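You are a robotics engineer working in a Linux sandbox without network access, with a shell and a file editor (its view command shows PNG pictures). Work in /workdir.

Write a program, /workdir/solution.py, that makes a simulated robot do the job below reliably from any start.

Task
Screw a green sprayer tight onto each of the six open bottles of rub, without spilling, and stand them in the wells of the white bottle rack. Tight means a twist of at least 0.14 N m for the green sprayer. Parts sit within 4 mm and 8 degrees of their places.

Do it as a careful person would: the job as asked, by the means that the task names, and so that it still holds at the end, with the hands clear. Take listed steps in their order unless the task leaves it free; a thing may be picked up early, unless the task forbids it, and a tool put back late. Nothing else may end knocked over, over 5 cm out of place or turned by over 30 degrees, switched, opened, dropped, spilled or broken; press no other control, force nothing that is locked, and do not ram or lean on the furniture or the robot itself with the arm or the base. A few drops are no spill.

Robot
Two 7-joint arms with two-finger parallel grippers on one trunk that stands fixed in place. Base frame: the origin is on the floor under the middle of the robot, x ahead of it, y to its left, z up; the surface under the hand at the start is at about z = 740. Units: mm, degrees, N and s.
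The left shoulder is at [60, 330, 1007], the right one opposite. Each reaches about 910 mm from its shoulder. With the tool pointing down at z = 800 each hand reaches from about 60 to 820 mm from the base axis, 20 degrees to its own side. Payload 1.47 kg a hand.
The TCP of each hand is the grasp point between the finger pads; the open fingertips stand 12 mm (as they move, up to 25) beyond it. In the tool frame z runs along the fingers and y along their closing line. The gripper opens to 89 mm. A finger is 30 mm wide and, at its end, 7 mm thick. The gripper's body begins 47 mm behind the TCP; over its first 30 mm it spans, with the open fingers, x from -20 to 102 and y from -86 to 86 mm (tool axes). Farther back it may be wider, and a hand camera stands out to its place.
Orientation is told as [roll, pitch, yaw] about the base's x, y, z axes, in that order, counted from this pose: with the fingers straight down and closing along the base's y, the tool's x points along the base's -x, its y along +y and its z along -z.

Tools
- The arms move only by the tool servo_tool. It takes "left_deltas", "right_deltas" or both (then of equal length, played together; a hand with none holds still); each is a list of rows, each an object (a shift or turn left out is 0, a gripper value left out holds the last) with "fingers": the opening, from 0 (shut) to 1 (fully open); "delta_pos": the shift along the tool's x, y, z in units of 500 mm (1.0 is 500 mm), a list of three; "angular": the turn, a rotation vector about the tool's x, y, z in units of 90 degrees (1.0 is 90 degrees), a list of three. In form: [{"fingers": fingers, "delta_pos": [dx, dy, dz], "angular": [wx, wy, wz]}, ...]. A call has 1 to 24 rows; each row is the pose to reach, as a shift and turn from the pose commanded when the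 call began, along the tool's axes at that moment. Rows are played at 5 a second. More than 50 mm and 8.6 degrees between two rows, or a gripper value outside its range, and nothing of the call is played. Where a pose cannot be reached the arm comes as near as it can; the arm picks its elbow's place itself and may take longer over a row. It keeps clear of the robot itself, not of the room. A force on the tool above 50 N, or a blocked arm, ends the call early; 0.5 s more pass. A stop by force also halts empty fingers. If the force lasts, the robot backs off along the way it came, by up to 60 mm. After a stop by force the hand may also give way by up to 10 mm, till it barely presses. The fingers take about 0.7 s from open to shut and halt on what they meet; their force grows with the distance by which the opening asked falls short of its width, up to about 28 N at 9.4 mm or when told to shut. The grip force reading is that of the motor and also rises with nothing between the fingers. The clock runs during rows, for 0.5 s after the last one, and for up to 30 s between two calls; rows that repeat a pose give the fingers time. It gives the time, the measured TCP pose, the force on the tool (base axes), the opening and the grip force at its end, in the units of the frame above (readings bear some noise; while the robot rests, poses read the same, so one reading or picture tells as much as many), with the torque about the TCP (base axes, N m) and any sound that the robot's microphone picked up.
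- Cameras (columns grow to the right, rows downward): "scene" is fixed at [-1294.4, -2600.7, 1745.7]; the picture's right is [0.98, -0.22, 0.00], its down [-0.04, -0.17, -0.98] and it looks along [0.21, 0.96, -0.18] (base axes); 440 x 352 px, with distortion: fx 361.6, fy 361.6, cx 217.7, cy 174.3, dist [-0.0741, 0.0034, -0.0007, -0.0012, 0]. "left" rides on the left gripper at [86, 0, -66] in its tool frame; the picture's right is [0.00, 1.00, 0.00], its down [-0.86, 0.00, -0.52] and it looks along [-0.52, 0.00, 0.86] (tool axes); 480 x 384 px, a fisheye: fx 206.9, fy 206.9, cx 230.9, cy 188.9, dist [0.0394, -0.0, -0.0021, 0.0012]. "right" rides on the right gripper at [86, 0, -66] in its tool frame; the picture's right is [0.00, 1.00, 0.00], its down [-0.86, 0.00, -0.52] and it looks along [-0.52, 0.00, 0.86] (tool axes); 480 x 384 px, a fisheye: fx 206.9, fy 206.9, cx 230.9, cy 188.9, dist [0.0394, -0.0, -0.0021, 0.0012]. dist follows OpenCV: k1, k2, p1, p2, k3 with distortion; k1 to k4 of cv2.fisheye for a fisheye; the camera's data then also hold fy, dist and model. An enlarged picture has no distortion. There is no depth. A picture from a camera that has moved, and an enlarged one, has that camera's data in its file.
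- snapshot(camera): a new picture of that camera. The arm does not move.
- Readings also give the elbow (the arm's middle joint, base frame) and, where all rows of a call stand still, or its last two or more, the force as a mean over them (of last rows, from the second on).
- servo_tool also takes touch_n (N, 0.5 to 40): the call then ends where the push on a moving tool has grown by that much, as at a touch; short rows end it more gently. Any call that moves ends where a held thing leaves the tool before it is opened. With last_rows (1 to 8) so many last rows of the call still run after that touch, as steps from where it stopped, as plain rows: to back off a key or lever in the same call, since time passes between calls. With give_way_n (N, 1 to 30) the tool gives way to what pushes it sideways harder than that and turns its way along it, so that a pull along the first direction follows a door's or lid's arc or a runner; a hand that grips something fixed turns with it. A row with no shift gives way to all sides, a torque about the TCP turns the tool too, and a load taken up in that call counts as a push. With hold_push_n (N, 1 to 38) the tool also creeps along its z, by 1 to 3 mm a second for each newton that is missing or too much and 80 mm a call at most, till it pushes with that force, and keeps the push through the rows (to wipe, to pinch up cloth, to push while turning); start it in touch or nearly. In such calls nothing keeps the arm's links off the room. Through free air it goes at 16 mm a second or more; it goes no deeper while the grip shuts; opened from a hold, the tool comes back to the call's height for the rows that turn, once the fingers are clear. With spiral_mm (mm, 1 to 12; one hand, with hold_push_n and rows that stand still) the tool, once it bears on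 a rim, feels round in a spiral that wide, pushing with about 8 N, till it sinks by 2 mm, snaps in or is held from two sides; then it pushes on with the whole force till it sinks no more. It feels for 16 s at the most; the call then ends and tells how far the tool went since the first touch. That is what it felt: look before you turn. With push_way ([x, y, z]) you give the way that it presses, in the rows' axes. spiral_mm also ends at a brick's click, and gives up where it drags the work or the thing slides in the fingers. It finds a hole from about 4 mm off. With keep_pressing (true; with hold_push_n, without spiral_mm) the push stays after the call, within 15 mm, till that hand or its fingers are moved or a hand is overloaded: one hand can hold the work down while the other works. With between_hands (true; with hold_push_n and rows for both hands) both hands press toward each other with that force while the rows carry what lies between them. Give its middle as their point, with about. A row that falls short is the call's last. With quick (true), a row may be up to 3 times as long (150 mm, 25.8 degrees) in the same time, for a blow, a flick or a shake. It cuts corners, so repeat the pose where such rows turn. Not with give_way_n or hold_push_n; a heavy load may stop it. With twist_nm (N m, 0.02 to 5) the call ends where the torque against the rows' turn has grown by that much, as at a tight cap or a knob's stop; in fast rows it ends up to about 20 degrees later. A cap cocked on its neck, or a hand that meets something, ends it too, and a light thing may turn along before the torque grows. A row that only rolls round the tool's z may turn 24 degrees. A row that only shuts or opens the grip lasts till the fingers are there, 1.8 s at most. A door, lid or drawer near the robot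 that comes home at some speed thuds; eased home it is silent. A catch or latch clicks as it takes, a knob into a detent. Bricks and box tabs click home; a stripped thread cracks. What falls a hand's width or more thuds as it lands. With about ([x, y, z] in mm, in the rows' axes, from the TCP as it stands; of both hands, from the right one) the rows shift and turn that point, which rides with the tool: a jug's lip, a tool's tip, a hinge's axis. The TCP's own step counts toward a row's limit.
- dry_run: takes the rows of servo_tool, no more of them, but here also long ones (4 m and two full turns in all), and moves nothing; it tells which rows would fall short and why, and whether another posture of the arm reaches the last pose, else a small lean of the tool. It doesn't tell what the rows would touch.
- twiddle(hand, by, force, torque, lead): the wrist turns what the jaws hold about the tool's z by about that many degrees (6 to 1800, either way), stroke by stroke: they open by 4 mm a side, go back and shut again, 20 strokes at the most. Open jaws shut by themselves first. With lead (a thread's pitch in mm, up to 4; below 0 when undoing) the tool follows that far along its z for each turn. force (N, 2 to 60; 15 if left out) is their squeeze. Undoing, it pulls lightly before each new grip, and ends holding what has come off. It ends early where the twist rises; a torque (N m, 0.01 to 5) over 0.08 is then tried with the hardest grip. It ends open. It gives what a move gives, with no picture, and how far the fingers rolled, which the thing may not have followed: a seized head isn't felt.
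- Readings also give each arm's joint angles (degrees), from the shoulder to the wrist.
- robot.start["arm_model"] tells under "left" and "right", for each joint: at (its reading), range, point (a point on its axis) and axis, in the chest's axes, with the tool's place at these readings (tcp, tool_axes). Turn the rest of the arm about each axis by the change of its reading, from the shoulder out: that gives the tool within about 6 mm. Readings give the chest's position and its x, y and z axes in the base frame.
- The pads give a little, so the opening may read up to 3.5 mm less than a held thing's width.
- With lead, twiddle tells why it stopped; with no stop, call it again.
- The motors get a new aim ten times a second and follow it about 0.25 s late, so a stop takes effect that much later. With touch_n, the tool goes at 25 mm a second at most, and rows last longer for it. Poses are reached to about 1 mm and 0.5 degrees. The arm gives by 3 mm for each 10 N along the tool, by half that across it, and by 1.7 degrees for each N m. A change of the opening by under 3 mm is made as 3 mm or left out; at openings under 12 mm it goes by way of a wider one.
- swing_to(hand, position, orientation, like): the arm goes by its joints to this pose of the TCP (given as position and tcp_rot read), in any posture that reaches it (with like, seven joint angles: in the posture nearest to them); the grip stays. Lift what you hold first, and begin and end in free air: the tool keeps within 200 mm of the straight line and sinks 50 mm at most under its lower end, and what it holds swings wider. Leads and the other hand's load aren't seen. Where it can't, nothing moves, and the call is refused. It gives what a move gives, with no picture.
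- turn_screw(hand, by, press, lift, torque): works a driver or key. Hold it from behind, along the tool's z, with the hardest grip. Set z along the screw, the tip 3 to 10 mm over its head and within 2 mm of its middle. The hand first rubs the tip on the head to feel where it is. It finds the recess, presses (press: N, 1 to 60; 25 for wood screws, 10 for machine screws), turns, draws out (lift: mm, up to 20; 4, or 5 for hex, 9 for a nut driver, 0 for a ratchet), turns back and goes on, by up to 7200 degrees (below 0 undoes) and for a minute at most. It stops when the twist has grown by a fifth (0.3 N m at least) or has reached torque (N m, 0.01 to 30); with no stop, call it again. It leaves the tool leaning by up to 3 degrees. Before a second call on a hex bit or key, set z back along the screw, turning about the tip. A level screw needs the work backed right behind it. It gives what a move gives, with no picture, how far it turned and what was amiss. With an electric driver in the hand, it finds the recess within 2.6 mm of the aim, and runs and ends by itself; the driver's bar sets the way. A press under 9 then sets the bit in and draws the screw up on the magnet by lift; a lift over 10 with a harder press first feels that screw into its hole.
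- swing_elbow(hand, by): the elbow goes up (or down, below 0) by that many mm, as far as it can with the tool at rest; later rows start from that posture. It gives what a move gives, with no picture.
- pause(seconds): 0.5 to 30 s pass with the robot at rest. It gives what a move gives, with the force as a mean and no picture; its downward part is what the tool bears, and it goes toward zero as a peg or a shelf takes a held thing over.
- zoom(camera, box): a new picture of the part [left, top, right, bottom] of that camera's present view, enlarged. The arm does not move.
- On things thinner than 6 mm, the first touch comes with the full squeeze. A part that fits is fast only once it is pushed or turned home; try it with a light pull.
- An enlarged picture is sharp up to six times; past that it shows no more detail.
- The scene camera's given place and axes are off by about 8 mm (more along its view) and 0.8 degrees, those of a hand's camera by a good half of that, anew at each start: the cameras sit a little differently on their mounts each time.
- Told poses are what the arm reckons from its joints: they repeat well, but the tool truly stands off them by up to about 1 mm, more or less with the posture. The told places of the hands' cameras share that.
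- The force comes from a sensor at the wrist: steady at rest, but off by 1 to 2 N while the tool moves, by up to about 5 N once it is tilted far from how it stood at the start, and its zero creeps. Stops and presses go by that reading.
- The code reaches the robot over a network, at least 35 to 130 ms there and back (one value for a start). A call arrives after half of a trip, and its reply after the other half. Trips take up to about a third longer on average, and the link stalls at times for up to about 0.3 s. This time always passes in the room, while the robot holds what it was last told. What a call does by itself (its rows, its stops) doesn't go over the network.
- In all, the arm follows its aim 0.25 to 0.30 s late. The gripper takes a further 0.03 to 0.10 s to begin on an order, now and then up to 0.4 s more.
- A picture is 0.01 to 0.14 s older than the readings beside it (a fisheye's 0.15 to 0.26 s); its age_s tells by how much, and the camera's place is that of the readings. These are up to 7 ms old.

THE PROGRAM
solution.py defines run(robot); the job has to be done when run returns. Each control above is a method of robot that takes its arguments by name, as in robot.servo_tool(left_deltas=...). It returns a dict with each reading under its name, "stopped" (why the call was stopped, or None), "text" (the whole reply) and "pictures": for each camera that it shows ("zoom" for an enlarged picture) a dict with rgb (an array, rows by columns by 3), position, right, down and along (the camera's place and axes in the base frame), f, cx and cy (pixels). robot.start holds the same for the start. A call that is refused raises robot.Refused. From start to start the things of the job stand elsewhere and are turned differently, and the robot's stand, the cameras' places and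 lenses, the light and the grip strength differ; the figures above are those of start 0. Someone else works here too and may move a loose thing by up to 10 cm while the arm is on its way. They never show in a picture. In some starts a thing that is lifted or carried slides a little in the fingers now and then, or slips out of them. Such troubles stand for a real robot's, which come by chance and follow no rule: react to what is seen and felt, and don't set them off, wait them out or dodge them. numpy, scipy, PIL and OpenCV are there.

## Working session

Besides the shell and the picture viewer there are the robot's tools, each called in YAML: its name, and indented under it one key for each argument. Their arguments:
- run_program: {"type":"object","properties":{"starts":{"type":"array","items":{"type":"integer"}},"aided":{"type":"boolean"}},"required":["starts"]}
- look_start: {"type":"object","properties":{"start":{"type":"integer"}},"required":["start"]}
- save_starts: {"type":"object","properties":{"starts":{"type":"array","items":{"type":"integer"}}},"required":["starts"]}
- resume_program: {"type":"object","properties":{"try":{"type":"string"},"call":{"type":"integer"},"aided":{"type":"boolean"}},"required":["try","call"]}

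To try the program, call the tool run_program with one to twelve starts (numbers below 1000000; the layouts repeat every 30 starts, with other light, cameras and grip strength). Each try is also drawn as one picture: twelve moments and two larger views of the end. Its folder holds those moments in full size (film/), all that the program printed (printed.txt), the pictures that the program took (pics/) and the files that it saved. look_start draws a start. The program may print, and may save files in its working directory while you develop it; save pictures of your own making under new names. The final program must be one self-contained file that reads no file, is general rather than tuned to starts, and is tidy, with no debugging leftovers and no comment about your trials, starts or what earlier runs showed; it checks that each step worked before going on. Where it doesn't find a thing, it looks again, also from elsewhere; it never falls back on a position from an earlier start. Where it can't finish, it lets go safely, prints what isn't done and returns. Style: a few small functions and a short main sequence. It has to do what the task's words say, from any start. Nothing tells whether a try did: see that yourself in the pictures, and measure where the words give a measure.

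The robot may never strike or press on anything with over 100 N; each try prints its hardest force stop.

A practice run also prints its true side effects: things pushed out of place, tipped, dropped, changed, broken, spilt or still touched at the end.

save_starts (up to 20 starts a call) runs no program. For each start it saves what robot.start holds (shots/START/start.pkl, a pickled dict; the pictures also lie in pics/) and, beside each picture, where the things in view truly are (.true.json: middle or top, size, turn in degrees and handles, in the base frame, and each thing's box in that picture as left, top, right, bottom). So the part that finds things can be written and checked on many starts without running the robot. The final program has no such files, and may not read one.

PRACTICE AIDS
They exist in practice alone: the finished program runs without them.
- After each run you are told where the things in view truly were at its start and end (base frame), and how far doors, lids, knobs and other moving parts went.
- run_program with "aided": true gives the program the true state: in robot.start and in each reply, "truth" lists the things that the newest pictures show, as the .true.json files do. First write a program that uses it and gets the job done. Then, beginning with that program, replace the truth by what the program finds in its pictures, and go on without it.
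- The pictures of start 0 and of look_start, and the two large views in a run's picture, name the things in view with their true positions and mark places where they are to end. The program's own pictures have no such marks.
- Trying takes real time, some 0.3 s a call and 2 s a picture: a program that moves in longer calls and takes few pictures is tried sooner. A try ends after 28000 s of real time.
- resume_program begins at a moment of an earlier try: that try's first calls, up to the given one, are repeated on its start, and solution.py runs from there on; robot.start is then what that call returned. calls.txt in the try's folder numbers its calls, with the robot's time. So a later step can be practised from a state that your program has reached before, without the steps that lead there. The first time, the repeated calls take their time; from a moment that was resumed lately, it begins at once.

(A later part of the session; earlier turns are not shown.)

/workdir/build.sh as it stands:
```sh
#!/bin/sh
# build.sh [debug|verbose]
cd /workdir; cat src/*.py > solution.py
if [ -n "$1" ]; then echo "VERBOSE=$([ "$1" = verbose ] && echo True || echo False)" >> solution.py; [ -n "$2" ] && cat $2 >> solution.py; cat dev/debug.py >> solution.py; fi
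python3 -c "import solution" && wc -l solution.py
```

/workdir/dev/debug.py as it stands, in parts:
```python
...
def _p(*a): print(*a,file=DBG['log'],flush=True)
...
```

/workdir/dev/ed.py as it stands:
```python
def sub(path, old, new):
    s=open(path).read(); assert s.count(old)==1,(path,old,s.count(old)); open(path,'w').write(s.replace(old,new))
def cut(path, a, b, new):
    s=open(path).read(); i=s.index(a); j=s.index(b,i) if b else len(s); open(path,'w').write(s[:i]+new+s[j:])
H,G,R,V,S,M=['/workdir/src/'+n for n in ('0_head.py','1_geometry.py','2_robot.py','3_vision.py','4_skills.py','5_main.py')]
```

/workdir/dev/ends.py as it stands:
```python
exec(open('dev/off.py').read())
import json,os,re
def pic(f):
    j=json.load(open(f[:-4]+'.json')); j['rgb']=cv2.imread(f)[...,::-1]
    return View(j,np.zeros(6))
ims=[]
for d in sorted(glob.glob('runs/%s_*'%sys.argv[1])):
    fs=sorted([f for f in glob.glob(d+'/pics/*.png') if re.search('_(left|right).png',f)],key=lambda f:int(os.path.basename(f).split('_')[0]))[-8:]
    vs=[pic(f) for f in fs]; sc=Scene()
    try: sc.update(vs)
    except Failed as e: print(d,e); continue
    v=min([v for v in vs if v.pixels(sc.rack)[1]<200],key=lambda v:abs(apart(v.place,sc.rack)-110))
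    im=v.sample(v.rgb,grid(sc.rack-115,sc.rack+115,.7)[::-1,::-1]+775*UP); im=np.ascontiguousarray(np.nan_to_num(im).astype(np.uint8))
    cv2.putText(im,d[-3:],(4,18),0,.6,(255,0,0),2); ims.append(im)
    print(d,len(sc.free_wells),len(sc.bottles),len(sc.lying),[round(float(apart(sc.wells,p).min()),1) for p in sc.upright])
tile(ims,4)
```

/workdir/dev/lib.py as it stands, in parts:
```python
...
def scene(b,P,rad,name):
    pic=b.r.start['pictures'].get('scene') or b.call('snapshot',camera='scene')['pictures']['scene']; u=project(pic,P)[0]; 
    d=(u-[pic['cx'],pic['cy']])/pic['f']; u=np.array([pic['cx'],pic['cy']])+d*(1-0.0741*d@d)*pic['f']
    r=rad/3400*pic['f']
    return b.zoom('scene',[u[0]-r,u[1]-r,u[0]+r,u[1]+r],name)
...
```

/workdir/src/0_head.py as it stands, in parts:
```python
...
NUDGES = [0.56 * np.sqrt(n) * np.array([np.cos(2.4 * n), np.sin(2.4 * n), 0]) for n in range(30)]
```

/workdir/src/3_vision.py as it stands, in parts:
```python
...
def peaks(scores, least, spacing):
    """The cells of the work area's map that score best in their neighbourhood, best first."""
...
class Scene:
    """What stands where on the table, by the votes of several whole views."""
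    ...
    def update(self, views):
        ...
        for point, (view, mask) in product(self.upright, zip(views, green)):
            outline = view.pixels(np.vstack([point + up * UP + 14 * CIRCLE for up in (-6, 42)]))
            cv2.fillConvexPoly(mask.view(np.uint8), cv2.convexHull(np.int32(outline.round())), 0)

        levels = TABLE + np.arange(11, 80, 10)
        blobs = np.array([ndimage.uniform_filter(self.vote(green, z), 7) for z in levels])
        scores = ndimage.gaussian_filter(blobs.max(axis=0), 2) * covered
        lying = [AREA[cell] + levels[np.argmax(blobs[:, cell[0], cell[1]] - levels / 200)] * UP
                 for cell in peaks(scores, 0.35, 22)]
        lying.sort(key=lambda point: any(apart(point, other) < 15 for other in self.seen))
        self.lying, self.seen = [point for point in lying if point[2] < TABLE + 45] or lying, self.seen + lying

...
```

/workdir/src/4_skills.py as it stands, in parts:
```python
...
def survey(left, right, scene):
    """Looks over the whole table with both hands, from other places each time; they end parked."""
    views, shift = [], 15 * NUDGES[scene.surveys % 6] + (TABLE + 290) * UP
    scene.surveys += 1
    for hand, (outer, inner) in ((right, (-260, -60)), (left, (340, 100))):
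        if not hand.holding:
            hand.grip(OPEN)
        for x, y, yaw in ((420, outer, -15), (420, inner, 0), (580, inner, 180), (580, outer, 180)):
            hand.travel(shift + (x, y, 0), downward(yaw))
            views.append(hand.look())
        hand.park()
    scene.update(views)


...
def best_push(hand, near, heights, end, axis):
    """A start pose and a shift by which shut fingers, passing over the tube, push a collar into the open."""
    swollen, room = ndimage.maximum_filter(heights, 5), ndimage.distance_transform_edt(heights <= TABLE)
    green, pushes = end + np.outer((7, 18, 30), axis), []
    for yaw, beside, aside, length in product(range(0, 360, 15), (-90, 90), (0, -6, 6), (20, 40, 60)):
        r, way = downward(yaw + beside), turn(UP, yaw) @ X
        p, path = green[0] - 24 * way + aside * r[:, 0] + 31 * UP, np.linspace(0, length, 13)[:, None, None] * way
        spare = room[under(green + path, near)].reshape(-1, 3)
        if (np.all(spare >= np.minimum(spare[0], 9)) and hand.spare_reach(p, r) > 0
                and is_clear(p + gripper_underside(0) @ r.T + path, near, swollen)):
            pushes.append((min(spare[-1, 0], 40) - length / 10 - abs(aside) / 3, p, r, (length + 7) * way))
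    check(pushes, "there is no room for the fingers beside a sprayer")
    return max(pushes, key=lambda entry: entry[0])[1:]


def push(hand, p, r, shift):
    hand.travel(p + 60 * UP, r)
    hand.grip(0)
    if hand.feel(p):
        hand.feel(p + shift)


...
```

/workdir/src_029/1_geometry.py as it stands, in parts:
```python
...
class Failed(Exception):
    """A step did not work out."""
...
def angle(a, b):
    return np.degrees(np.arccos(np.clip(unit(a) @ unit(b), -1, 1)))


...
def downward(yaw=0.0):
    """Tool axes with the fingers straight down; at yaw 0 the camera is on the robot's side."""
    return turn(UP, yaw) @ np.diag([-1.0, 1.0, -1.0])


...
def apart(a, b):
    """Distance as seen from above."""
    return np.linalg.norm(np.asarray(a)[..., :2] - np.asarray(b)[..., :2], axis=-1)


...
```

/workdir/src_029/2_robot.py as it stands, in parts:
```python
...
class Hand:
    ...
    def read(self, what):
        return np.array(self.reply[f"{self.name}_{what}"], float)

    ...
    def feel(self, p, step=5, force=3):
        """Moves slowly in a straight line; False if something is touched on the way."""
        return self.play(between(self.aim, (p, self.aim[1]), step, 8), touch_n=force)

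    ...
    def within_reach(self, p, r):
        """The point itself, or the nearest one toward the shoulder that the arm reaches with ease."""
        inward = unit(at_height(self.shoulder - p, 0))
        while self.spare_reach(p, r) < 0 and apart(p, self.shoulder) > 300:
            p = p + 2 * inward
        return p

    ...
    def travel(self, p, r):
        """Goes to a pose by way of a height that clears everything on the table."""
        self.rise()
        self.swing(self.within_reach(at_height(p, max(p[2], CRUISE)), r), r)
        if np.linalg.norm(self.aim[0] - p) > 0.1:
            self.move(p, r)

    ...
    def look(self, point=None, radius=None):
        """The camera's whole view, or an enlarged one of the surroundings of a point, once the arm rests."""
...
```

```bash
cd /workdir; cat > /tmp/e.py <<'EOF'
exec(open('dev/ed.py').read())
sub(S,'''15 * NUDGES[scene.surveys % 6]''','''40 * NUDGES[scene.surveys % 6]''')
sub(S,'''            hand.travel(shift + (x, y, 0), downward(yaw))
''','''            hand.travel(hand.within_reach(shift + (x, y, 0), downward(yaw)), downward(yaw))
''')
sub(V,'''for cell in peaks(scores, 0.35, 22)]''','''for cell in peaks(scores, 0.35, 22) or peaks(scores, 0.12, 22)]''')
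EOF
python3 /tmp/e.py; cat > dev/first.py <<'EOF'

# ---- development: only the tight pick-ups
class Enough(BaseException): pass
CASES={(399,-41):[(577,157)],(490,0):[(649,112)],(553,132):[(712,336)],(585,94):[(558,249)],(487,34):[(384,266),(382,85)],
       (474,54):[(752,61)],(437,-60):[(597,-241)],(517,54):[(587,63)]}
FORCE={(519,9):[(361,208),(574,218)],(377,107):[(410,205),(482,279)],(530,-19):[(483,186),(439,121)],(627,2):[(480,156),(493,-38)]}
ST=dict(todo=None,force=False,forced=set())
_ch=Scene.choose
def choose(self,points,what):
    if what=='loose sprayer':
        if ST['todo'] is None:
            for D in (CASES,FORCE):
                for k in D:
                    if apart(k,self.rack)<9: ST['todo']=list(D[k]); ST['force']=D is FORCE
        if not ST['todo']: raise Enough()
        ST['last']=ST['todo'][0]
        near=[p for p in points if apart(p,ST['last'])<(95 if len(ST['forced']) or self.surveys>1 else 30)]
        if not near: raise Failed('target not seen')
        points=[min(near,key=lambda p:apart(p,ST['last']))]
    return _ch(self,points,what)
Scene.choose=choose
_bg=best_grasp
def best_grasp(hand,near,heights,end,axis,choices):
    g,room=_bg(hand,near,heights,end,axis,choices)
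    return (g,-1) if ST['force'] and ST['last'] not in ST['forced'] else (g,room)
_bp=best_push
def best_push(hand,near,heights,end,axis):
    p,r,s=_bp(hand,near,heights,end,axis); _p('  push',end,axis,p,s,'angle to axis %.0f'%angle(s,axis)); ST['forced'].add(ST['last']); return p,r,s
_wo=way_out
def way_out(*a):
    s=_wo(*a); _p('  way_out',s); return s
_pu=pick_up
def pick_up(hand,scene,guess):
    out=_pu(hand,scene,guess); ST['todo'].pop(0); hand.look(); return out[0],out[1],False
_run0=run
def run(robot):
    try: _run0(robot)
    except Enough: print('enough')
EOF
./build.sh debug dev/first.py
```

```text
1135 solution.py
```

run_program:
  starts: [141,133,137,129,132,120,125,135]
  aided: true

```text
start 141: the program ran to its end; ended at 436 s after 261 calls; force stops 0; side effects: none; picture: runs/031_start141/film.png
truly, at the start (base frame, mm): white bottle rack middle [399.0, -41.0, 750.0], turned 4.0 degrees; open bottle of rub middle [412.0, -218.0, 771.0], turned -41.0 degrees; open bottle of rub middle [472.0, -216.0, 771.0], turned 6.0 degrees; open bottle of rub middle [532.0, -213.0, 771.0], turned 53.0 degrees; open bottle of rub middle [409.0, -160.0, 771.0], turned 100.0 degrees; open bottle of rub middle [469.0, -158.0, 771.0], turned 147.0 degrees; open bottle of rub middle [529.0, -155.0, 771.0], turned -166.0 degrees; green sprayer middle [525.0, -37.0, 752.0], turned -70.0 degrees; green sprayer middle [577.0, 157.0, 752.0], turned 176.0 degrees; green sprayer middle [528.0, 87.0, 752.0], turned -107.0 degrees; green sprayer middle [369.0, 55.0, 752.0], turned -137.0 degrees; green sprayer middle [616.0, 274.0, 752.0], turned -28.0 degrees; green sprayer middle [413.0, 78.0, 752.0], turned -99.0 degrees; pink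 sprayer holder middle [505.0, 195.0, 764.0], turned -90.0 degrees; small blue tray middle [471.0, -187.0, 747.0], turned -88.0 degrees; teal face cloth middle [658.0, -475.0, 765.0], its own corners [[761.0, -458.0, 747.0], [669.0, -541.0, 743.0], [691.0, -553.0, 744.0], [704.0, -396.0, 747.0]], 23% lying open
truly, at the end (base frame, mm): white bottle rack middle [399.0, -41.0, 750.0], turned 4.0 degrees; open bottle of rub middle [412.0, -218.0, 771.0], turned -41.0 degrees; open bottle of rub middle [472.0, -216.0, 771.0], turned 6.0 degrees; open bottle of rub middle [532.0, -213.0, 771.0], turned 53.0 degrees; open bottle of rub middle [409.0, -160.0, 771.0], turned 100.0 degrees; open bottle of rub middle [469.0, -158.0, 771.0], turned 147.0 degrees; open bottle of rub middle [529.0, -155.0, 771.0], turned -166.0 degrees; green sprayer middle [525.0, -37.0, 752.0], turned -70.0 degrees; green sprayer middle [360.0, 146.0, 752.0], turned 11.0 degrees; green sprayer middle [528.0, 87.0, 752.0], turned -107.0 degrees; green sprayer middle [369.0, 55.0, 752.0], turned -137.0 degrees; green sprayer middle [616.0, 274.0, 752.0], turned -28.0 degrees; green sprayer middle [413.0, 78.0, 752.0], turned -99.0 degrees; drip pan middle [539.0, 485.0, 750.0], turned -90.0 degrees; pink sprayer holder middle [505.0, 195.0, 764.0], turned -90.0 degrees; small blue tray middle [471.0, -187.0, 747.0], turned -88.0 degrees
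Looking again, because a sprayer had to be pushed into the open first.
Looking again, because a sprayer had to be pushed into the open first.
Looking again, because there is no room for the fingers beside a sprayer.
enough
real 434 s

start 133: the program ran to its end; ended at 219 s after 141 calls; force stops 0; side effects: none; picture: runs/031_start133/film.png
truly, at the start (base frame, mm): white bottle rack middle [490.0, 0.0, 750.0], turned -90.0 degrees; open bottle of rub middle [437.0, -240.0, 771.0], turned -36.0 degrees; open bottle of rub middle [497.0, -233.0, 771.0], turned 11.0 degrees; open bottle of rub middle [557.0, -226.0, 771.0], turned 58.0 degrees; open bottle of rub middle [431.0, -182.0, 771.0], turned 105.0 degrees; open bottle of rub middle [490.0, -175.0, 771.0], turned 152.0 degrees; open bottle of rub middle [550.0, -168.0, 771.0], turned -161.0 degrees; green sprayer middle [429.0, 194.0, 752.0], turned -76.0 degrees; green sprayer middle [649.0, 112.0, 752.0], turned -131.0 degrees; green sprayer middle [525.0, 273.0, 752.0], turned -161.0 degrees; green sprayer middle [581.0, 41.0, 752.0], turned 169.0 degrees; green sprayer middle [464.0, 266.0, 752.0], turned 26.0 degrees; green sprayer middle [400.0, -28.0, 752.0], turned -13.0 degrees; pink sprayer holder middle [581.0, 180.0, 764.0], turned -98.0 degrees; small blue tray middle [494.0, -204.0, 747.0], turned -83.0 degrees; capping leaflet middle [756.0, -41.0, 873.0], turned -98.0 degrees
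truly, at the end (base frame, mm): white bottle rack middle [490.0, 0.0, 750.0], turned -90.0 degrees; open bottle of rub middle [437.0, -240.0, 771.0], turned -36.0 degrees; open bottle of rub middle [497.0, -233.0, 771.0], turned 11.0 degrees; open bottle of rub middle [557.0, -226.0, 771.0], turned 58.0 degrees; open bottle of rub middle [431.0, -182.0, 771.0], turned 105.0 degrees; open bottle of rub middle [490.0, -175.0, 771.0], turned 152.0 degrees; open bottle of rub middle [550.0, -168.0, 771.0], turned -161.0 degrees; green sprayer middle [429.0, 194.0, 752.0], turned -76.0 degrees; green sprayer middle [358.0, 108.0, 752.0], turned 169.0 degrees; green sprayer middle [525.0, 273.0, 752.0], turned -161.0 degrees; green sprayer middle [581.0, 41.0, 752.0], turned 169.0 degrees; green sprayer middle [464.0, 266.0, 752.0], turned 26.0 degrees; green sprayer middle [400.0, -28.0, 752.0], turned -13.0 degrees; drip pan middle [539.0, 485.0, 750.0], turned -90.0 degrees; small blue tray middle [494.0, -204.0, 747.0], turned -83.0 degrees; pink sprayer holder middle [581.0, 180.0, 764.0], turned -98.0 degrees
enough
real 226 s

start 137: the program ran to its end; ended at 221 s after 139 calls; force stops 0; side effects: none; picture: runs/031_start137/film.png
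truly, at the start (base frame, mm): white bottle rack middle [553.0, 132.0, 750.0], turned -14.0 degrees; open bottle of rub middle [451.0, -79.0, 771.0], turned -38.0 degrees; open bottle of rub middle [511.0, -74.0, 771.0], turned 9.0 degrees; open bottle of rub middle [570.0, -69.0, 771.0], turned 56.0 degrees; open bottle of rub middle [446.0, -21.0, 771.0], turned 103.0 degrees; open bottle of rub middle [506.0, -16.0, 771.0], turned 150.0 degrees; open bottle of rub middle [566.0, -11.0, 771.0], turned -163.0 degrees; green sprayer middle [478.0, 321.0, 752.0], turned -15.0 degrees; green sprayer middle [562.0, 419.0, 752.0], turned -161.0 degrees; green sprayer middle [471.0, 228.0, 752.0], turned -125.0 degrees; green sprayer middle [421.0, 197.0, 752.0], turned -142.0 degrees; green sprayer middle [522.0, 380.0, 752.0], turned -62.0 degrees; small blue tray middle [508.0, -45.0, 747.0], turned -85.0 degrees; pink sprayer holder middle [639.0, 324.0, 764.0], turned -91.0 degrees; drip pan middle [639.0, 635.0, 750.0], turned -90.0 degrees; steel ram middle [760.0, 585.0, 755.0], turned -90.0 degrees
truly, at the end (base frame, mm): white bottle rack middle [553.0, 132.0, 750.0], turned -14.0 degrees; open bottle of rub middle [451.0, -79.0, 771.0], turned -38.0 degrees; open bottle of rub middle [511.0, -74.0, 771.0], turned 9.0 degrees; open bottle of rub middle [570.0, -69.0, 771.0], turned 56.0 degrees; open bottle of rub middle [446.0, -21.0, 771.0], turned 103.0 degrees; open bottle of rub middle [506.0, -16.0, 771.0], turned 150.0 degrees; open bottle of rub middle [566.0, -11.0, 771.0], turned -163.0 degrees; green sprayer middle [478.0, 321.0, 752.0], turned -15.0 degrees; green sprayer middle [379.0, 99.0, 752.0], turned 149.0 degrees; green sprayer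 middle [562.0, 419.0, 752.0], turned -161.0 degrees; green sprayer middle [471.0, 228.0, 752.0], turned -125.0 degrees; green sprayer middle [421.0, 197.0, 752.0], turned -142.0 degrees; green sprayer middle [522.0, 380.0, 752.0], turned -62.0 degrees; pink sprayer holder middle [639.0, 324.0, 764.0], turned -91.0 degrees
enough
real 227 s

start 129: the program ran to its end; ended at 233 s after 143 calls; force stops 0; side effects: none; picture: runs/031_start129/film.png
truly, at the start (base frame, mm): white bottle rack middle [585.0, 94.0, 750.0], turned -79.0 degrees; open bottle of rub middle [500.0, -137.0, 771.0], turned -35.0 degrees; open bottle of rub middle [560.0, -128.0, 771.0], turned 12.0 degrees; open bottle of rub middle [619.0, -120.0, 771.0], turned 59.0 degrees; open bottle of rub middle [492.0, -80.0, 771.0], turned 106.0 degrees; open bottle of rub middle [551.0, -71.0, 771.0], turned 153.0 degrees; open bottle of rub middle [611.0, -62.0, 771.0], turned -160.0 degrees; green sprayer middle [704.0, 409.0, 752.0], turned -165.0 degrees; green sprayer middle [459.0, 195.0, 752.0], turned 168.0 degrees; green sprayer middle [523.0, 418.0, 752.0], turned 137.0 degrees; green sprayer middle [558.0, 249.0, 752.0], turned -133.0 degrees; green sprayer middle [679.0, 130.0, 752.0], turned -153.0 degrees; green sprayer middle [405.0, 78.0, 752.0], turned 105.0 degrees; pink sprayer holder middle [618.0, 281.0, 764.0], turned -82.0 degrees; small blue tray middle [555.0, -100.0, 747.0], turned -82.0 degrees; capping leaflet middle [840.0, 124.0, 873.0], turned -96.0 degrees
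truly, at the end (base frame, mm): white bottle rack middle [585.0, 94.0, 750.0], turned -79.0 degrees; open bottle of rub middle [500.0, -137.0, 771.0], turned -35.0 degrees; open bottle of rub middle [560.0, -128.0, 771.0], turned 12.0 degrees; open bottle of rub middle [619.0, -120.0, 771.0], turned 59.0 degrees; open bottle of rub middle [492.0, -80.0, 771.0], turned 106.0 degrees; open bottle of rub middle [551.0, -71.0, 771.0], turned 153.0 degrees; open bottle of rub middle [611.0, -62.0, 771.0], turned -160.0 degrees; green sprayer middle [704.0, 409.0, 752.0], turned -165.0 degrees; green sprayer middle [459.0, 195.0, 752.0], turned 168.0 degrees; green sprayer middle [523.0, 418.0, 752.0], turned 137.0 degrees; green sprayer middle [378.0, -27.0, 752.0], turned 148.0 degrees; green sprayer middle [679.0, 130.0, 752.0], turned -153.0 degrees; green sprayer middle [405.0, 78.0, 752.0], turned 105.0 degrees; pink sprayer holder middle [618.0, 281.0, 764.0], turned -82.0 degrees
enough
real 242 s

start 132: the program ran to its end; ended at 319 s after 191 calls; force stops 0; side effects: none; picture: runs/031_start132/film.png
truly, at the start (base frame, mm): white bottle rack middle [487.0, 34.0, 750.0], turned -89.0 degrees; open bottle of rub middle [374.0, -175.0, 771.0], turned -39.0 degrees; open bottle of rub middle [434.0, -171.0, 771.0], turned 8.0 degrees; open bottle of rub middle [494.0, -167.0, 771.0], turned 55.0 degrees; open bottle of rub middle [370.0, -117.0, 771.0], turned 102.0 degrees; open bottle of rub middle [430.0, -113.0, 771.0], turned 149.0 degrees; open bottle of rub middle [490.0, -109.0, 771.0], turned -164.0 degrees; green sprayer middle [384.0, 266.0, 752.0], turned 64.0 degrees; green sprayer middle [352.0, -8.0, 752.0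], turned 171.0 degrees; green sprayer middle [386.0, 57.0, 752.0], turned 166.0 degrees; green sprayer middle [470.0, 400.0, 752.0], turned 146.0 degrees; green sprayer middle [382.0, 85.0, 752.0], turned 165.0 degrees; green sprayer middle [578.0, 46.0, 752.0], turned -50.0 degrees; small blue tray middle [432.0, -142.0, 747.0], turned -86.0 degrees; pink sprayer holder middle [505.0, 245.0, 764.0], turned -90.0 degrees; teal face cloth middle [658.0, -425.0, 765.0], its own corners [[761.0, -408.0, 747.0], [669.0, -491.0, 743.0], [691.0, -503.0, 744.0], [703.0, -346.0, 747.0]], 23% lying open
truly, at the end (base frame, mm): white bottle rack middle [487.0, 34.0, 750.0], turned -89.0 degrees; open bottle of rub middle [374.0, -175.0, 771.0], turned -39.0 degrees; open bottle of rub middle [434.0, -171.0, 771.0], turned 8.0 degrees; open bottle of rub middle [494.0, -167.0, 771.0], turned 55.0 degrees; open bottle of rub middle [370.0, -117.0, 771.0], turned 102.0 degrees; open bottle of rub middle [430.0, -113.0, 771.0], turned 149.0 degrees; open bottle of rub middle [490.0, -109.0, 771.0], turned -164.0 degrees; green sprayer middle [358.0, 182.0, 752.0], turned 163.0 degrees; green sprayer middle [352.0, -8.0, 752.0], turned 171.0 degrees; green sprayer middle [386.0, 57.0, 752.0], turned 166.0 degrees; green sprayer middle [470.0, 400.0, 752.0], turned 146.0 degrees; green sprayer middle [389.0, 119.0, 752.0], turned 149.0 degrees; green sprayer middle [578.0, 46.0, 752.0], turned -50.0 degrees; pink sprayer holder middle [505.0, 245.0, 764.0], turned -90.0 degrees; drip pan middle [539.0, 535.0, 750.0], turned -90.0 degrees; small blue tray middle [432.0, -142.0, 747.0], turned -86.0 degrees
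enough
real 318 s

start 120: the program ran to its end; ended at 457 s after 276 calls; force stops 0; side effects: none; picture: runs/031_start120/film.png
truly, at the start (base frame, mm): white bottle rack middle [519.0, 9.0, 750.0], turned 179.0 degrees; open bottle of rub middle [336.0, -173.0, 771.0], turned -36.0 degrees; open bottle of rub middle [396.0, -166.0, 771.0], turned 11.0 degrees; open bottle of rub middle [455.0, -159.0, 771.0], turned 58.0 degrees; open bottle of rub middle [329.0, -116.0, 771.0], turned 105.0 degrees; open bottle of rub middle [389.0, -109.0, 771.0], turned 152.0 degrees; open bottle of rub middle [448.0, -102.0, 771.0], turned -161.0 degrees; green sprayer middle [361.0, 208.0, 752.0], turned -143.0 degrees; green sprayer middle [415.0, 66.0, 752.0], turned 146.0 degrees; green sprayer middle [366.0, 241.0, 752.0], turned -146.0 degrees; green sprayer middle [574.0, 218.0, 752.0], turned 92.0 degrees; green sprayer middle [332.0, 156.0, 752.0], turned -133.0 degrees; green sprayer middle [437.0, 168.0, 752.0], turned -62.0 degrees; pink sprayer holder middle [490.0, 255.0, 764.0], turned -99.0 degrees; small blue tray middle [392.0, -137.0, 747.0], turned -83.0 degrees; capping leaflet middle [748.0, 34.0, 873.0], turned -100.0 degrees
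truly, at the end (base frame, mm): white bottle rack middle [519.0, 9.0, 750.0], turned 179.0 degrees; open bottle of rub middle [336.0, -173.0, 771.0], turned -36.0 degrees; open bottle of rub middle [396.0, -166.0, 771.0], turned 11.0 degrees; open bottle of rub middle [455.0, -159.0, 771.0], turned 58.0 degrees; open bottle of rub middle [329.0, -116.0, 771.0], turned 105.0 degrees; open bottle of rub middle [389.0, -109.0, 771.0], turned 152.0 degrees; open bottle of rub middle [448.0, -102.0, 771.0], turned -161.0 degrees; green sprayer middle [360.0, -12.0, 752.0], turned 31.0 degrees; green sprayer middle [415.0, 66.0, 752.0], turned 146.0 degrees; green sprayer middle [367.0, 242.0, 752.0], turned -146.0 degrees; green sprayer middle [514.0, 122.0, 752.0], turned 10.0 degrees; green sprayer middle [332.0, 156.0, 752.0], turned -133.0 degrees; green sprayer middle [437.0, 168.0, 752.0], turned -62.0 degrees; pink sprayer holder middle [490.0, 255.0, 764.0], turned -99.0 degrees; drip pan middle [539.0, 535.0, 750.0], turned -90.0 degrees; small blue tray middle [392.0, -137.0, 747.0], turned -83.0 degrees
Looking again, because a sprayer had to be pushed into the open first.
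Looking again, because a sprayer had to be pushed into the open first.
enough
real 452 s

start 125: the program ran to its end; ended at 449 s after 274 calls; force stops 0; side effects: none; picture: runs/031_start125/film.png
truly, at the start (base frame, mm): white bottle rack middle [377.0, 107.0, 750.0], turned -179.0 degrees; open bottle of rub middle [447.0, -143.0, 771.0], turned -35.0 degrees; open bottle of rub middle [507.0, -135.0, 771.0], turned 12.0 degrees; open bottle of rub middle [566.0, -127.0, 771.0], turned 59.0 degrees; open bottle of rub middle [439.0, -86.0, 771.0], turned 106.0 degrees; open bottle of rub middle [499.0, -77.0, 771.0], turned 153.0 degrees; open bottle of rub middle [558.0, -69.0, 771.0], turned -160.0 degrees; green sprayer middle [639.0, 67.0, 752.0], turned -67.0 degrees; green sprayer middle [642.0, 419.0, 752.0], turned -153.0 degrees; green sprayer middle [410.0, 205.0, 752.0], turned -65.0 degrees; green sprayer middle [534.0, 14.0, 752.0], turned -172.0 degrees; green sprayer middle [513.0, 443.0, 752.0], turned -164.0 degrees; green sprayer middle [482.0, 279.0, 752.0], turned 41.0 degrees; small blue tray middle [503.0, -106.0, 747.0], turned -82.0 degrees; pink sprayer holder middle [568.0, 303.0, 764.0], turned -91.0 degrees
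truly, at the end (base frame, mm): white bottle rack middle [377.0, 107.0, 750.0], turned -179.0 degrees; open bottle of rub middle [447.0, -143.0, 771.0], turned -35.0 degrees; open bottle of rub middle [507.0, -135.0, 771.0], turned 12.0 degrees; open bottle of rub middle [566.0, -127.0, 771.0], turned 59.0 degrees; open bottle of rub middle [439.0, -86.0, 771.0], turned 106.0 degrees; open bottle of rub middle [499.0, -77.0, 771.0], turned 153.0 degrees; open bottle of rub middle [558.0, -69.0, 771.0], turned -160.0 degrees; green sprayer middle [639.0, 67.0, 752.0], turned -67.0 degrees; green sprayer middle [642.0, 419.0, 752.0], turned -153.0 degrees; green sprayer middle [364.0, -12.0, 752.0], turned 14.0 degrees; green sprayer middle [534.0, 14.0, 752.0], turned -172.0 degrees; green sprayer middle [513.0, 443.0, 752.0], turned -164.0 degrees; green sprayer middle [521.0, 103.0, 752.0], turned -14.0 degrees; pink sprayer holder middle [568.0, 303.0, 764.0], turned -91.0 degrees; drip pan middle [589.0, 585.0, 750.0], turned -90.0 degrees; small blue tray middle [503.0, -106.0, 747.0], turned -82.0 degrees
Looking again, because a sprayer had to be pushed into the open first.
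Looking again, because a sprayer had to be pushed into the open first.
enough
real 444 s

start 135: the program ran to its end; ended at 473 s after 276 calls; force stops 0; side effects: none; picture: runs/031_start135/film.png
truly, at the start (base frame, mm): white bottle rack middle [530.0, -19.0, 750.0], turned -95.0 degrees; open bottle of rub middle [351.0, -217.0, 771.0], turned -54.0 degrees; open bottle of rub middle [410.0, -228.0, 771.0], turned -7.0 degrees; open bottle of rub middle [469.0, -239.0, 771.0], turned 40.0 degrees; open bottle of rub middle [362.0, -160.0, 771.0], turned 87.0 degrees; open bottle of rub middle [421.0, -171.0, 771.0], turned 134.0 degrees; open bottle of rub middle [480.0, -182.0, 771.0], turned -179.0 degrees; green sprayer middle [483.0, 186.0, 752.0], turned -79.0 degrees; green sprayer middle [626.0, 304.0, 752.0], turned 110.0 degrees; green sprayer middle [458.0, 97.0, 752.0], turned -157.0 degrees; green sprayer middle [417.0, 24.0, 752.0], turned -156.0 degrees; green sprayer middle [439.0, 121.0, 752.0], turned 95.0 degrees; green sprayer middle [445.0, 248.0, 752.0], turned 123.0 degrees; small blue tray middle [415.0, -200.0, 747.0], turned -101.0 degrees; pink sprayer holder middle [572.0, 181.0, 764.0], turned -96.0 degrees
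truly, at the end (base frame, mm): white bottle rack middle [530.0, -19.0, 750.0], turned -95.0 degrees; open bottle of rub middle [351.0, -217.0, 771.0], turned -54.0 degrees; open bottle of rub middle [410.0, -228.0, 771.0], turned -7.0 degrees; open bottle of rub middle [469.0, -239.0, 771.0], turned 40.0 degrees; open bottle of rub middle [362.0, -160.0, 771.0], turned 87.0 degrees; open bottle of rub middle [421.0, -171.0, 771.0], turned 134.0 degrees; open bottle of rub middle [480.0, -182.0, 771.0], turned -179.0 degrees; green sprayer middle [363.0, 196.0, 752.0], turned 176.0 degrees; green sprayer middle [626.0, 304.0, 752.0], turned 110.0 degrees; green sprayer middle [363.0, 109.0, 752.0], turned 31.0 degrees; green sprayer middle [417.0, 24.0, 752.0], turned -156.0 degrees; green sprayer middle [414.0, 154.0, 752.0], turned -88.0 degrees; green sprayer middle [445.0, 248.0, 752.0], turned 123.0 degrees; small blue tray middle [415.0, -200.0, 747.0], turned -101.0 degrees; drip pan middle [589.0, 485.0, 750.0], turned -90.0 degrees; pink sprayer holder middle [572.0, 181.0, 764.0], turned -96.0 degrees
Looking again, because a sprayer had to be pushed into the open first.
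Looking again, because a sprayer had to be pushed into the open first.
enough
real 455 s
```

```bash
cd /workdir; for s in 141 120 125 135; do echo == $s; grep -v "on_a_bottle\|back_off\|calibrate\|dark_disc\|survey" runs/031_start$s/log.txt | cut -c1-190 | grep -v "best_grasp\|put_down\|way_out"; done; grep "way_out" runs/031_start1{33,37,29}/log.txt; grep -h survey runs/031_start137/log.txt | cut -c1-400
```

```text
== 141
  c90-90 t143 r158 fit_sprayer -> ([576.4 153.6 752.8],[-0.212, -0.969, -0.127]) | true [577.0, 157.0, 752.0] tilt 97
  push [576.4 153.6 752.8] [-0.2 -1.  -0.1] [574.5 122.  782.9] [12.2 45.4  0. ] angle to axis 172
      c95 left servo_tool TOUCH  [579.1, 139.3, 783.6] F [0.3, 0.1, 0.0] M [-0.02, 0.06, 0.0] op 0.0 g 22.7 rot [0.2, -0.1, -14.8]
  !! c87-95 t156 pick_up(left,[578. 144. 751.]) failed: a sprayer had to be pushed into the open first
  c133-133 t220 r231 fit_sprayer -> ([580.5 165.1 752.6],[-0.234, -0.964, -0.125]) | true [580.0, 167.0, 752.0] tilt 97
  push [580.5 165.1 752.6] [-0.2 -1.  -0.1] [578.5 133.6 782.7] [ 7.  26.1  0. ] angle to axis 173
      c138 right servo_tool TOUCH  [582.1, 148.3, 783.2] F [0.0, -0.3, 0.3] M [0.06, 0.01, 0.0] op 0.0 g 19.0 rot [-0.1, -0.1, -15.1]
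  !! c129-138 t232 pick_up(right,[580. 154. 751.]) failed: a sprayer had to be pushed into the open first
  c176-176 t294 r299 fit_sprayer -> ([585.4 175.1 752.6],[-0.26, -0.957, -0.128]) | true [585.0, 177.0, 752.0] tilt 97
  !! c172-176 t294 pick_up(right,[584. 164. 751.]) failed: there is no room for the fingers beside a sprayer
  c212-212 t355 r349 fit_sprayer -> ([584.5 172.9 752.7],[-0.258, -0.958, -0.127]) | true [585.0, 177.0, 752.0] tilt 97
  c217-217 t362 r355 fit_sprayer -> ([584.  173.1 751.5],[-0.258, -0.957, -0.13]) | true [585.0, 177.0, 752.0] tilt 97
  c209-223 t370 r364 pick_up(left,[584. 164. 751.]) -> ([-2.  0. 16.],[-0.991, 0.0, 0.13],False)
      c227 left servo_tool TOUCH  [360.5, 145.6, 767.4] F [-0.9, 0.4, 2.1] M [0.09, 0.06, 0.03] op 20.0 g 27.8 rot [-0.1, 0.1, 90.0]
== 120
  c90-90 t144 r152 fit_sprayer -> ([361.7 205.7 752.2],[-0.193, -0.973, -0.127]) | true [361.0, 208.0, 752.0] tilt 97
  push [361.7 205.7 752.2] [-0.2 -1.  -0.1] [343.1 216.7 782.3] [ 13.5 -23.4   0. ] angle to axis 42
      c95 left servo_tool TOUCH  [349.1, 206.9, 782.1] F [-0.7, -0.4, 0.1] M [0.07, -0.1, 0.01] op 0.0 g 22.9 rot [0.0, -0.1, -149.8]
  !! c87-95 t154 pick_up(left,[360. 194. 751.]) failed: a sprayer had to be pushed into the open first
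  c133-133 t216 r218 fit_sprayer -> ([366.5 197.8 752.6],[-0.229, -0.965, -0.131]) | true [366.0, 199.0, 752.0] tilt 97
  c138-138 t222 r223 fit_sprayer -> ([366.  197.9 752.4],[-0.231, -0.964, -0.133]) | true [366.0, 199.0, 752.0] tilt 97
  c129-144 t231 r233 pick_up(right,[364. 186. 751.]) -> ([-2.  -0.  15.1],[-0.991, 0.0, 0.133],False)
      c148 right servo_tool TOUCH  [359.8, -11.8, 767.2] F [-1.4, -0.9, 2.3] M [0.04, -0.02, 0.02] op 20.0 g 27.7 rot [0.1, 0.0, 90.1]
  c185-185 t305 r306 fit_sprayer -> ([575.3 218.8 752.3],[0.336, 0.933, -0.125]) | true [574.0, 218.0, 752.0] tilt 97
  push [575.3 218.8 752.3] [ 0.3  0.9 -0.1] [560.6 208.4 782.4] [19.1 19.1  0. ] angle to axis 26
      c190 left servo_tool TOUCH  [571.3, 218.3, 782.5] F [-0.4, -0.4, 0.0] M [0.07, -0.06, 0.0] op 0.0 g 23.2 rot [-0.2, 0.0, -45.1]
  !! c182-190 t317 pick_up(left,[582. 236. 751.]) failed: a sprayer had to be pushed into the open first
  c227-227 t378 r368 fit_sprayer -> ([589.7 226.3 752.2],[0.24, 0.963, -0.124]) | true [589.0, 225.0, 752.0] tilt 97
  c232-232 t386 r373 fit_sprayer -> ([589.7 226.5 752.6],[0.234, 0.962, -0.143]) | true [589.0, 225.0, 752.0] tilt 97
  c224-238 t394 r381 pick_up(left,[594. 242. 751.]) -> ([-2.   0.  14.9],[-0.99, -0.0, 0.143],False)
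      c242 left servo_tool TOUCH  [512.4, 121.8, 767.1] F [0.2, 0.0, 0.2] M [0.0, 0.02, 0.01] op 20.0 g 28.1 rot [-0.1, -0.1, 89.9]
== 125
  c88-88 t137 r146 fit_sprayer -> ([412.6 205.5 752.3],[0.985, -0.119, -0.127]) | true [410.0, 205.0, 752.0] tilt 97
  push [412.6 205.5 752.3] [ 1.  -0.1 -0.1] [396.4 198.4 782.5] [26.1  7.   0. ] angle to axis 23
      c93 left servo_tool TOUCH  [406.2, 201.0, 782.8] F [-0.2, 0.0, -0.1] M [0.01, -0.04, 0.01] op 0.0 g 19.1 rot [0.0, -0.2, -75.2]
  !! c85-93 t148 pick_up(left,[424. 204. 751.]) failed: a sprayer had to be pushed into the open first
  c131-131 t206 r209 fit_sprayer -> ([417.8 206.7 752.3],[0.987, -0.108, -0.123]) | true [417.0, 206.0, 752.0] tilt 97
  c136-136 t213 r215 fit_sprayer -> ([417.8 206.7 751.7],[0.983, -0.108, -0.149]) | true [417.0, 206.0, 752.0] tilt 97
  c127-142 t222 r225 pick_up(right,[430. 206. 751.]) -> ([-2.  -0.  15.8],[-0.989, 0.0, 0.149],False)
      c146 right servo_tool TOUCH  [359.8, -12.3, 768.3] F [-0.2, 0.0, 0.6] M [0.01, 0.07, 0.0] op 19.9 g 28.0 rot [0.1, 0.1, 90.0]
  c183-183 t296 r297 fit_sprayer -> ([484.3 278.7 752.5],[0.846, -0.517, -0.126]) | true [482.0, 279.0, 752.0] tilt 97
  push [484.3 278.7 752.5] [ 0.8 -0.5 -0.1] [497.1 298.9 782.6] [-23.5 -40.7   0. ] angle to axis 89
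      c188 left servo_tool TOUCH  [476.1, 260.9, 783.6] F [-0.1, 0.0, 0.3] M [0.01, -0.03, 0.0] op 0.0 g 21.1 rot [-0.1, -0.1, 150.1]
  !! c180-188 t306 pick_up(left,[492. 274. 751.]) failed: a sprayer had to be pushed into the open first
  c225-225 t368 r360 fit_sprayer -> ([472.2 247.2 752.3],[0.969, -0.213, -0.125]) | true [469.0, 246.0, 752.0] tilt 97
  c230-230 t376 r366 fit_sprayer -> ([472.3 247.  752.6],[0.965, -0.214, -0.15]) | true [469.0, 246.0, 752.0] tilt 97
  c222-236 t384 r373 pick_up(left,[484. 244. 751.]) -> ([-2.   0.  14.9],[-0.989, -0.0, 0.15],False)
      c240 left servo_tool TOUCH  [519.9, 104.0, 766.8] F [-0.1, 0.2, -0.3] M [-0.02, -0.02, 0.0] op 19.9 g 28.1 rot [0.0, -0.1, 90.0]
== 135
  c91-91 t150 r158 fit_sprayer -> ([483.4 185.7 752.4],[0.977, 0.174, -0.125]) | true [483.0, 186.0, 752.0] tilt 97
  push [483.4 185.7 752.4] [ 1.   0.2 -0.1] [496.4 163.8 782.6] [-7.  26.1  0. ] angle to axis 95
  !! c88-96 t163 pick_up(left,[494. 186. 751.]) failed: a sprayer had to be pushed into the open first
  c133-133 t226 r226 fit_sprayer -> ([483.2 216.4 752.4],[0.981, -0.146, -0.124]) | true [483.0, 217.0, 752.0] tilt 97
  c138-138 t234 r233 fit_sprayer -> ([483.2 216.2 752.5],[0.978, -0.149, -0.146]) | true [483.0, 217.0, 752.0] tilt 97
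  c130-144 t243 r241 pick_up(left,[494. 214. 751.]) -> ([-2.  0. 15.],[-0.989, 0.0, 0.146],False)
      c148 left servo_tool TOUCH  [360.1, 194.2, 767.1] F [-0.2, 0.1, 1.5] M [0.04, 0.05, 0.03] op 19.9 g 26.4 rot [-0.1, 0.0, 89.8]
  c185-185 t319 r312 fit_sprayer -> ([438.8 122.3 752.4],[0.79, 0.599, -0.127]) | true [439.0, 121.0, 752.0] tilt 97
  push [438.8 122.3 752.4] [ 0.8  0.6 -0.1] [468.4 126.5 782.5] [-47.   0.   0.] angle to axis 142
      c190 left servo_tool TOUCH  [452.6, 125.8, 783.2] F [0.6, 0.1, 1.2] M [-0.08, 0.03, 0.0] op 0.0 g 21.4 rot [0.0, 0.0, 89.9]
  !! c182-190 t329 pick_up(left,[448. 128. 751.]) failed: a sprayer had to be pushed into the open first
  c227-227 t392 r373 fit_sprayer -> ([454.7  96.1 752.5],[-0.91, -0.395, -0.123]) | true [458.0, 97.0, 752.0] tilt 97
  c232-232 t398 r378 fit_sprayer -> ([454.7  95.9 752.2],[-0.908, -0.393, -0.145]) | true [458.0, 97.0, 752.0] tilt 97
  c224-238 t406 r386 pick_up(left,[444.  90. 751.]) -> ([-2.   0.  15.3],[-0.989, 0.0, 0.145],False)
      c242 left servo_tool TOUCH  [360.1, 109.5, 767.4] F [0.5, 0.2, 0.0] M [-0.03, 0.05, -0.01] op 19.9 g 25.9 rot [0.1, -0.1, 89.9]
runs/031_start133/log.txt:  way_out [8. 0. 0.]
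runs/031_start137/log.txt:  way_out [0. 0. 0.]
runs/031_start129/log.txt:  way_out [-24.   0.   0.]
  c8-36 t54 r59 survey -> Scene(rack [554. 136.] b[[454, -70], [568, -4], [448, -14], [510, -8], [574, -60], [514, -66]] lying [[498, 324, 751], [460, 230, 751], [538, 378, 751], [552, 424, 751], [426, 182, 751], [710, 336, 751]] up [])
  c111-139 t221 r227 survey -> Scene(rack [554. 132.] b[[570, -70], [566, -10], [506, -16], [444, -20], [510, -74], [450, -78]] lying [[380, 114, 751], [492, 324, 751], [550, 428, 751], [536, 378, 751], [456, 228, 751], [422, 184, 751], [540, 402, 771]] up [])
```

```bash
cd /workdir; cat > /tmp/e.py <<'EOF'
exec(open('dev/ed.py').read())
sub(S,'''product(range(0, 360, 15), (-90, 90), (0, -6, 6), (20, 40, 60))''','''product(range(0, 360, 10), (-90, 90), range(-10, 11, 5), (20, 40, 60))''')
sub(S,'''        hand.feel(p + shift)
''','''        hand.feel(p + shift, force=8)
''')
EOF
python3 /tmp/e.py; ./build.sh debug dev/first.py
```

```text
1135 solution.py
```

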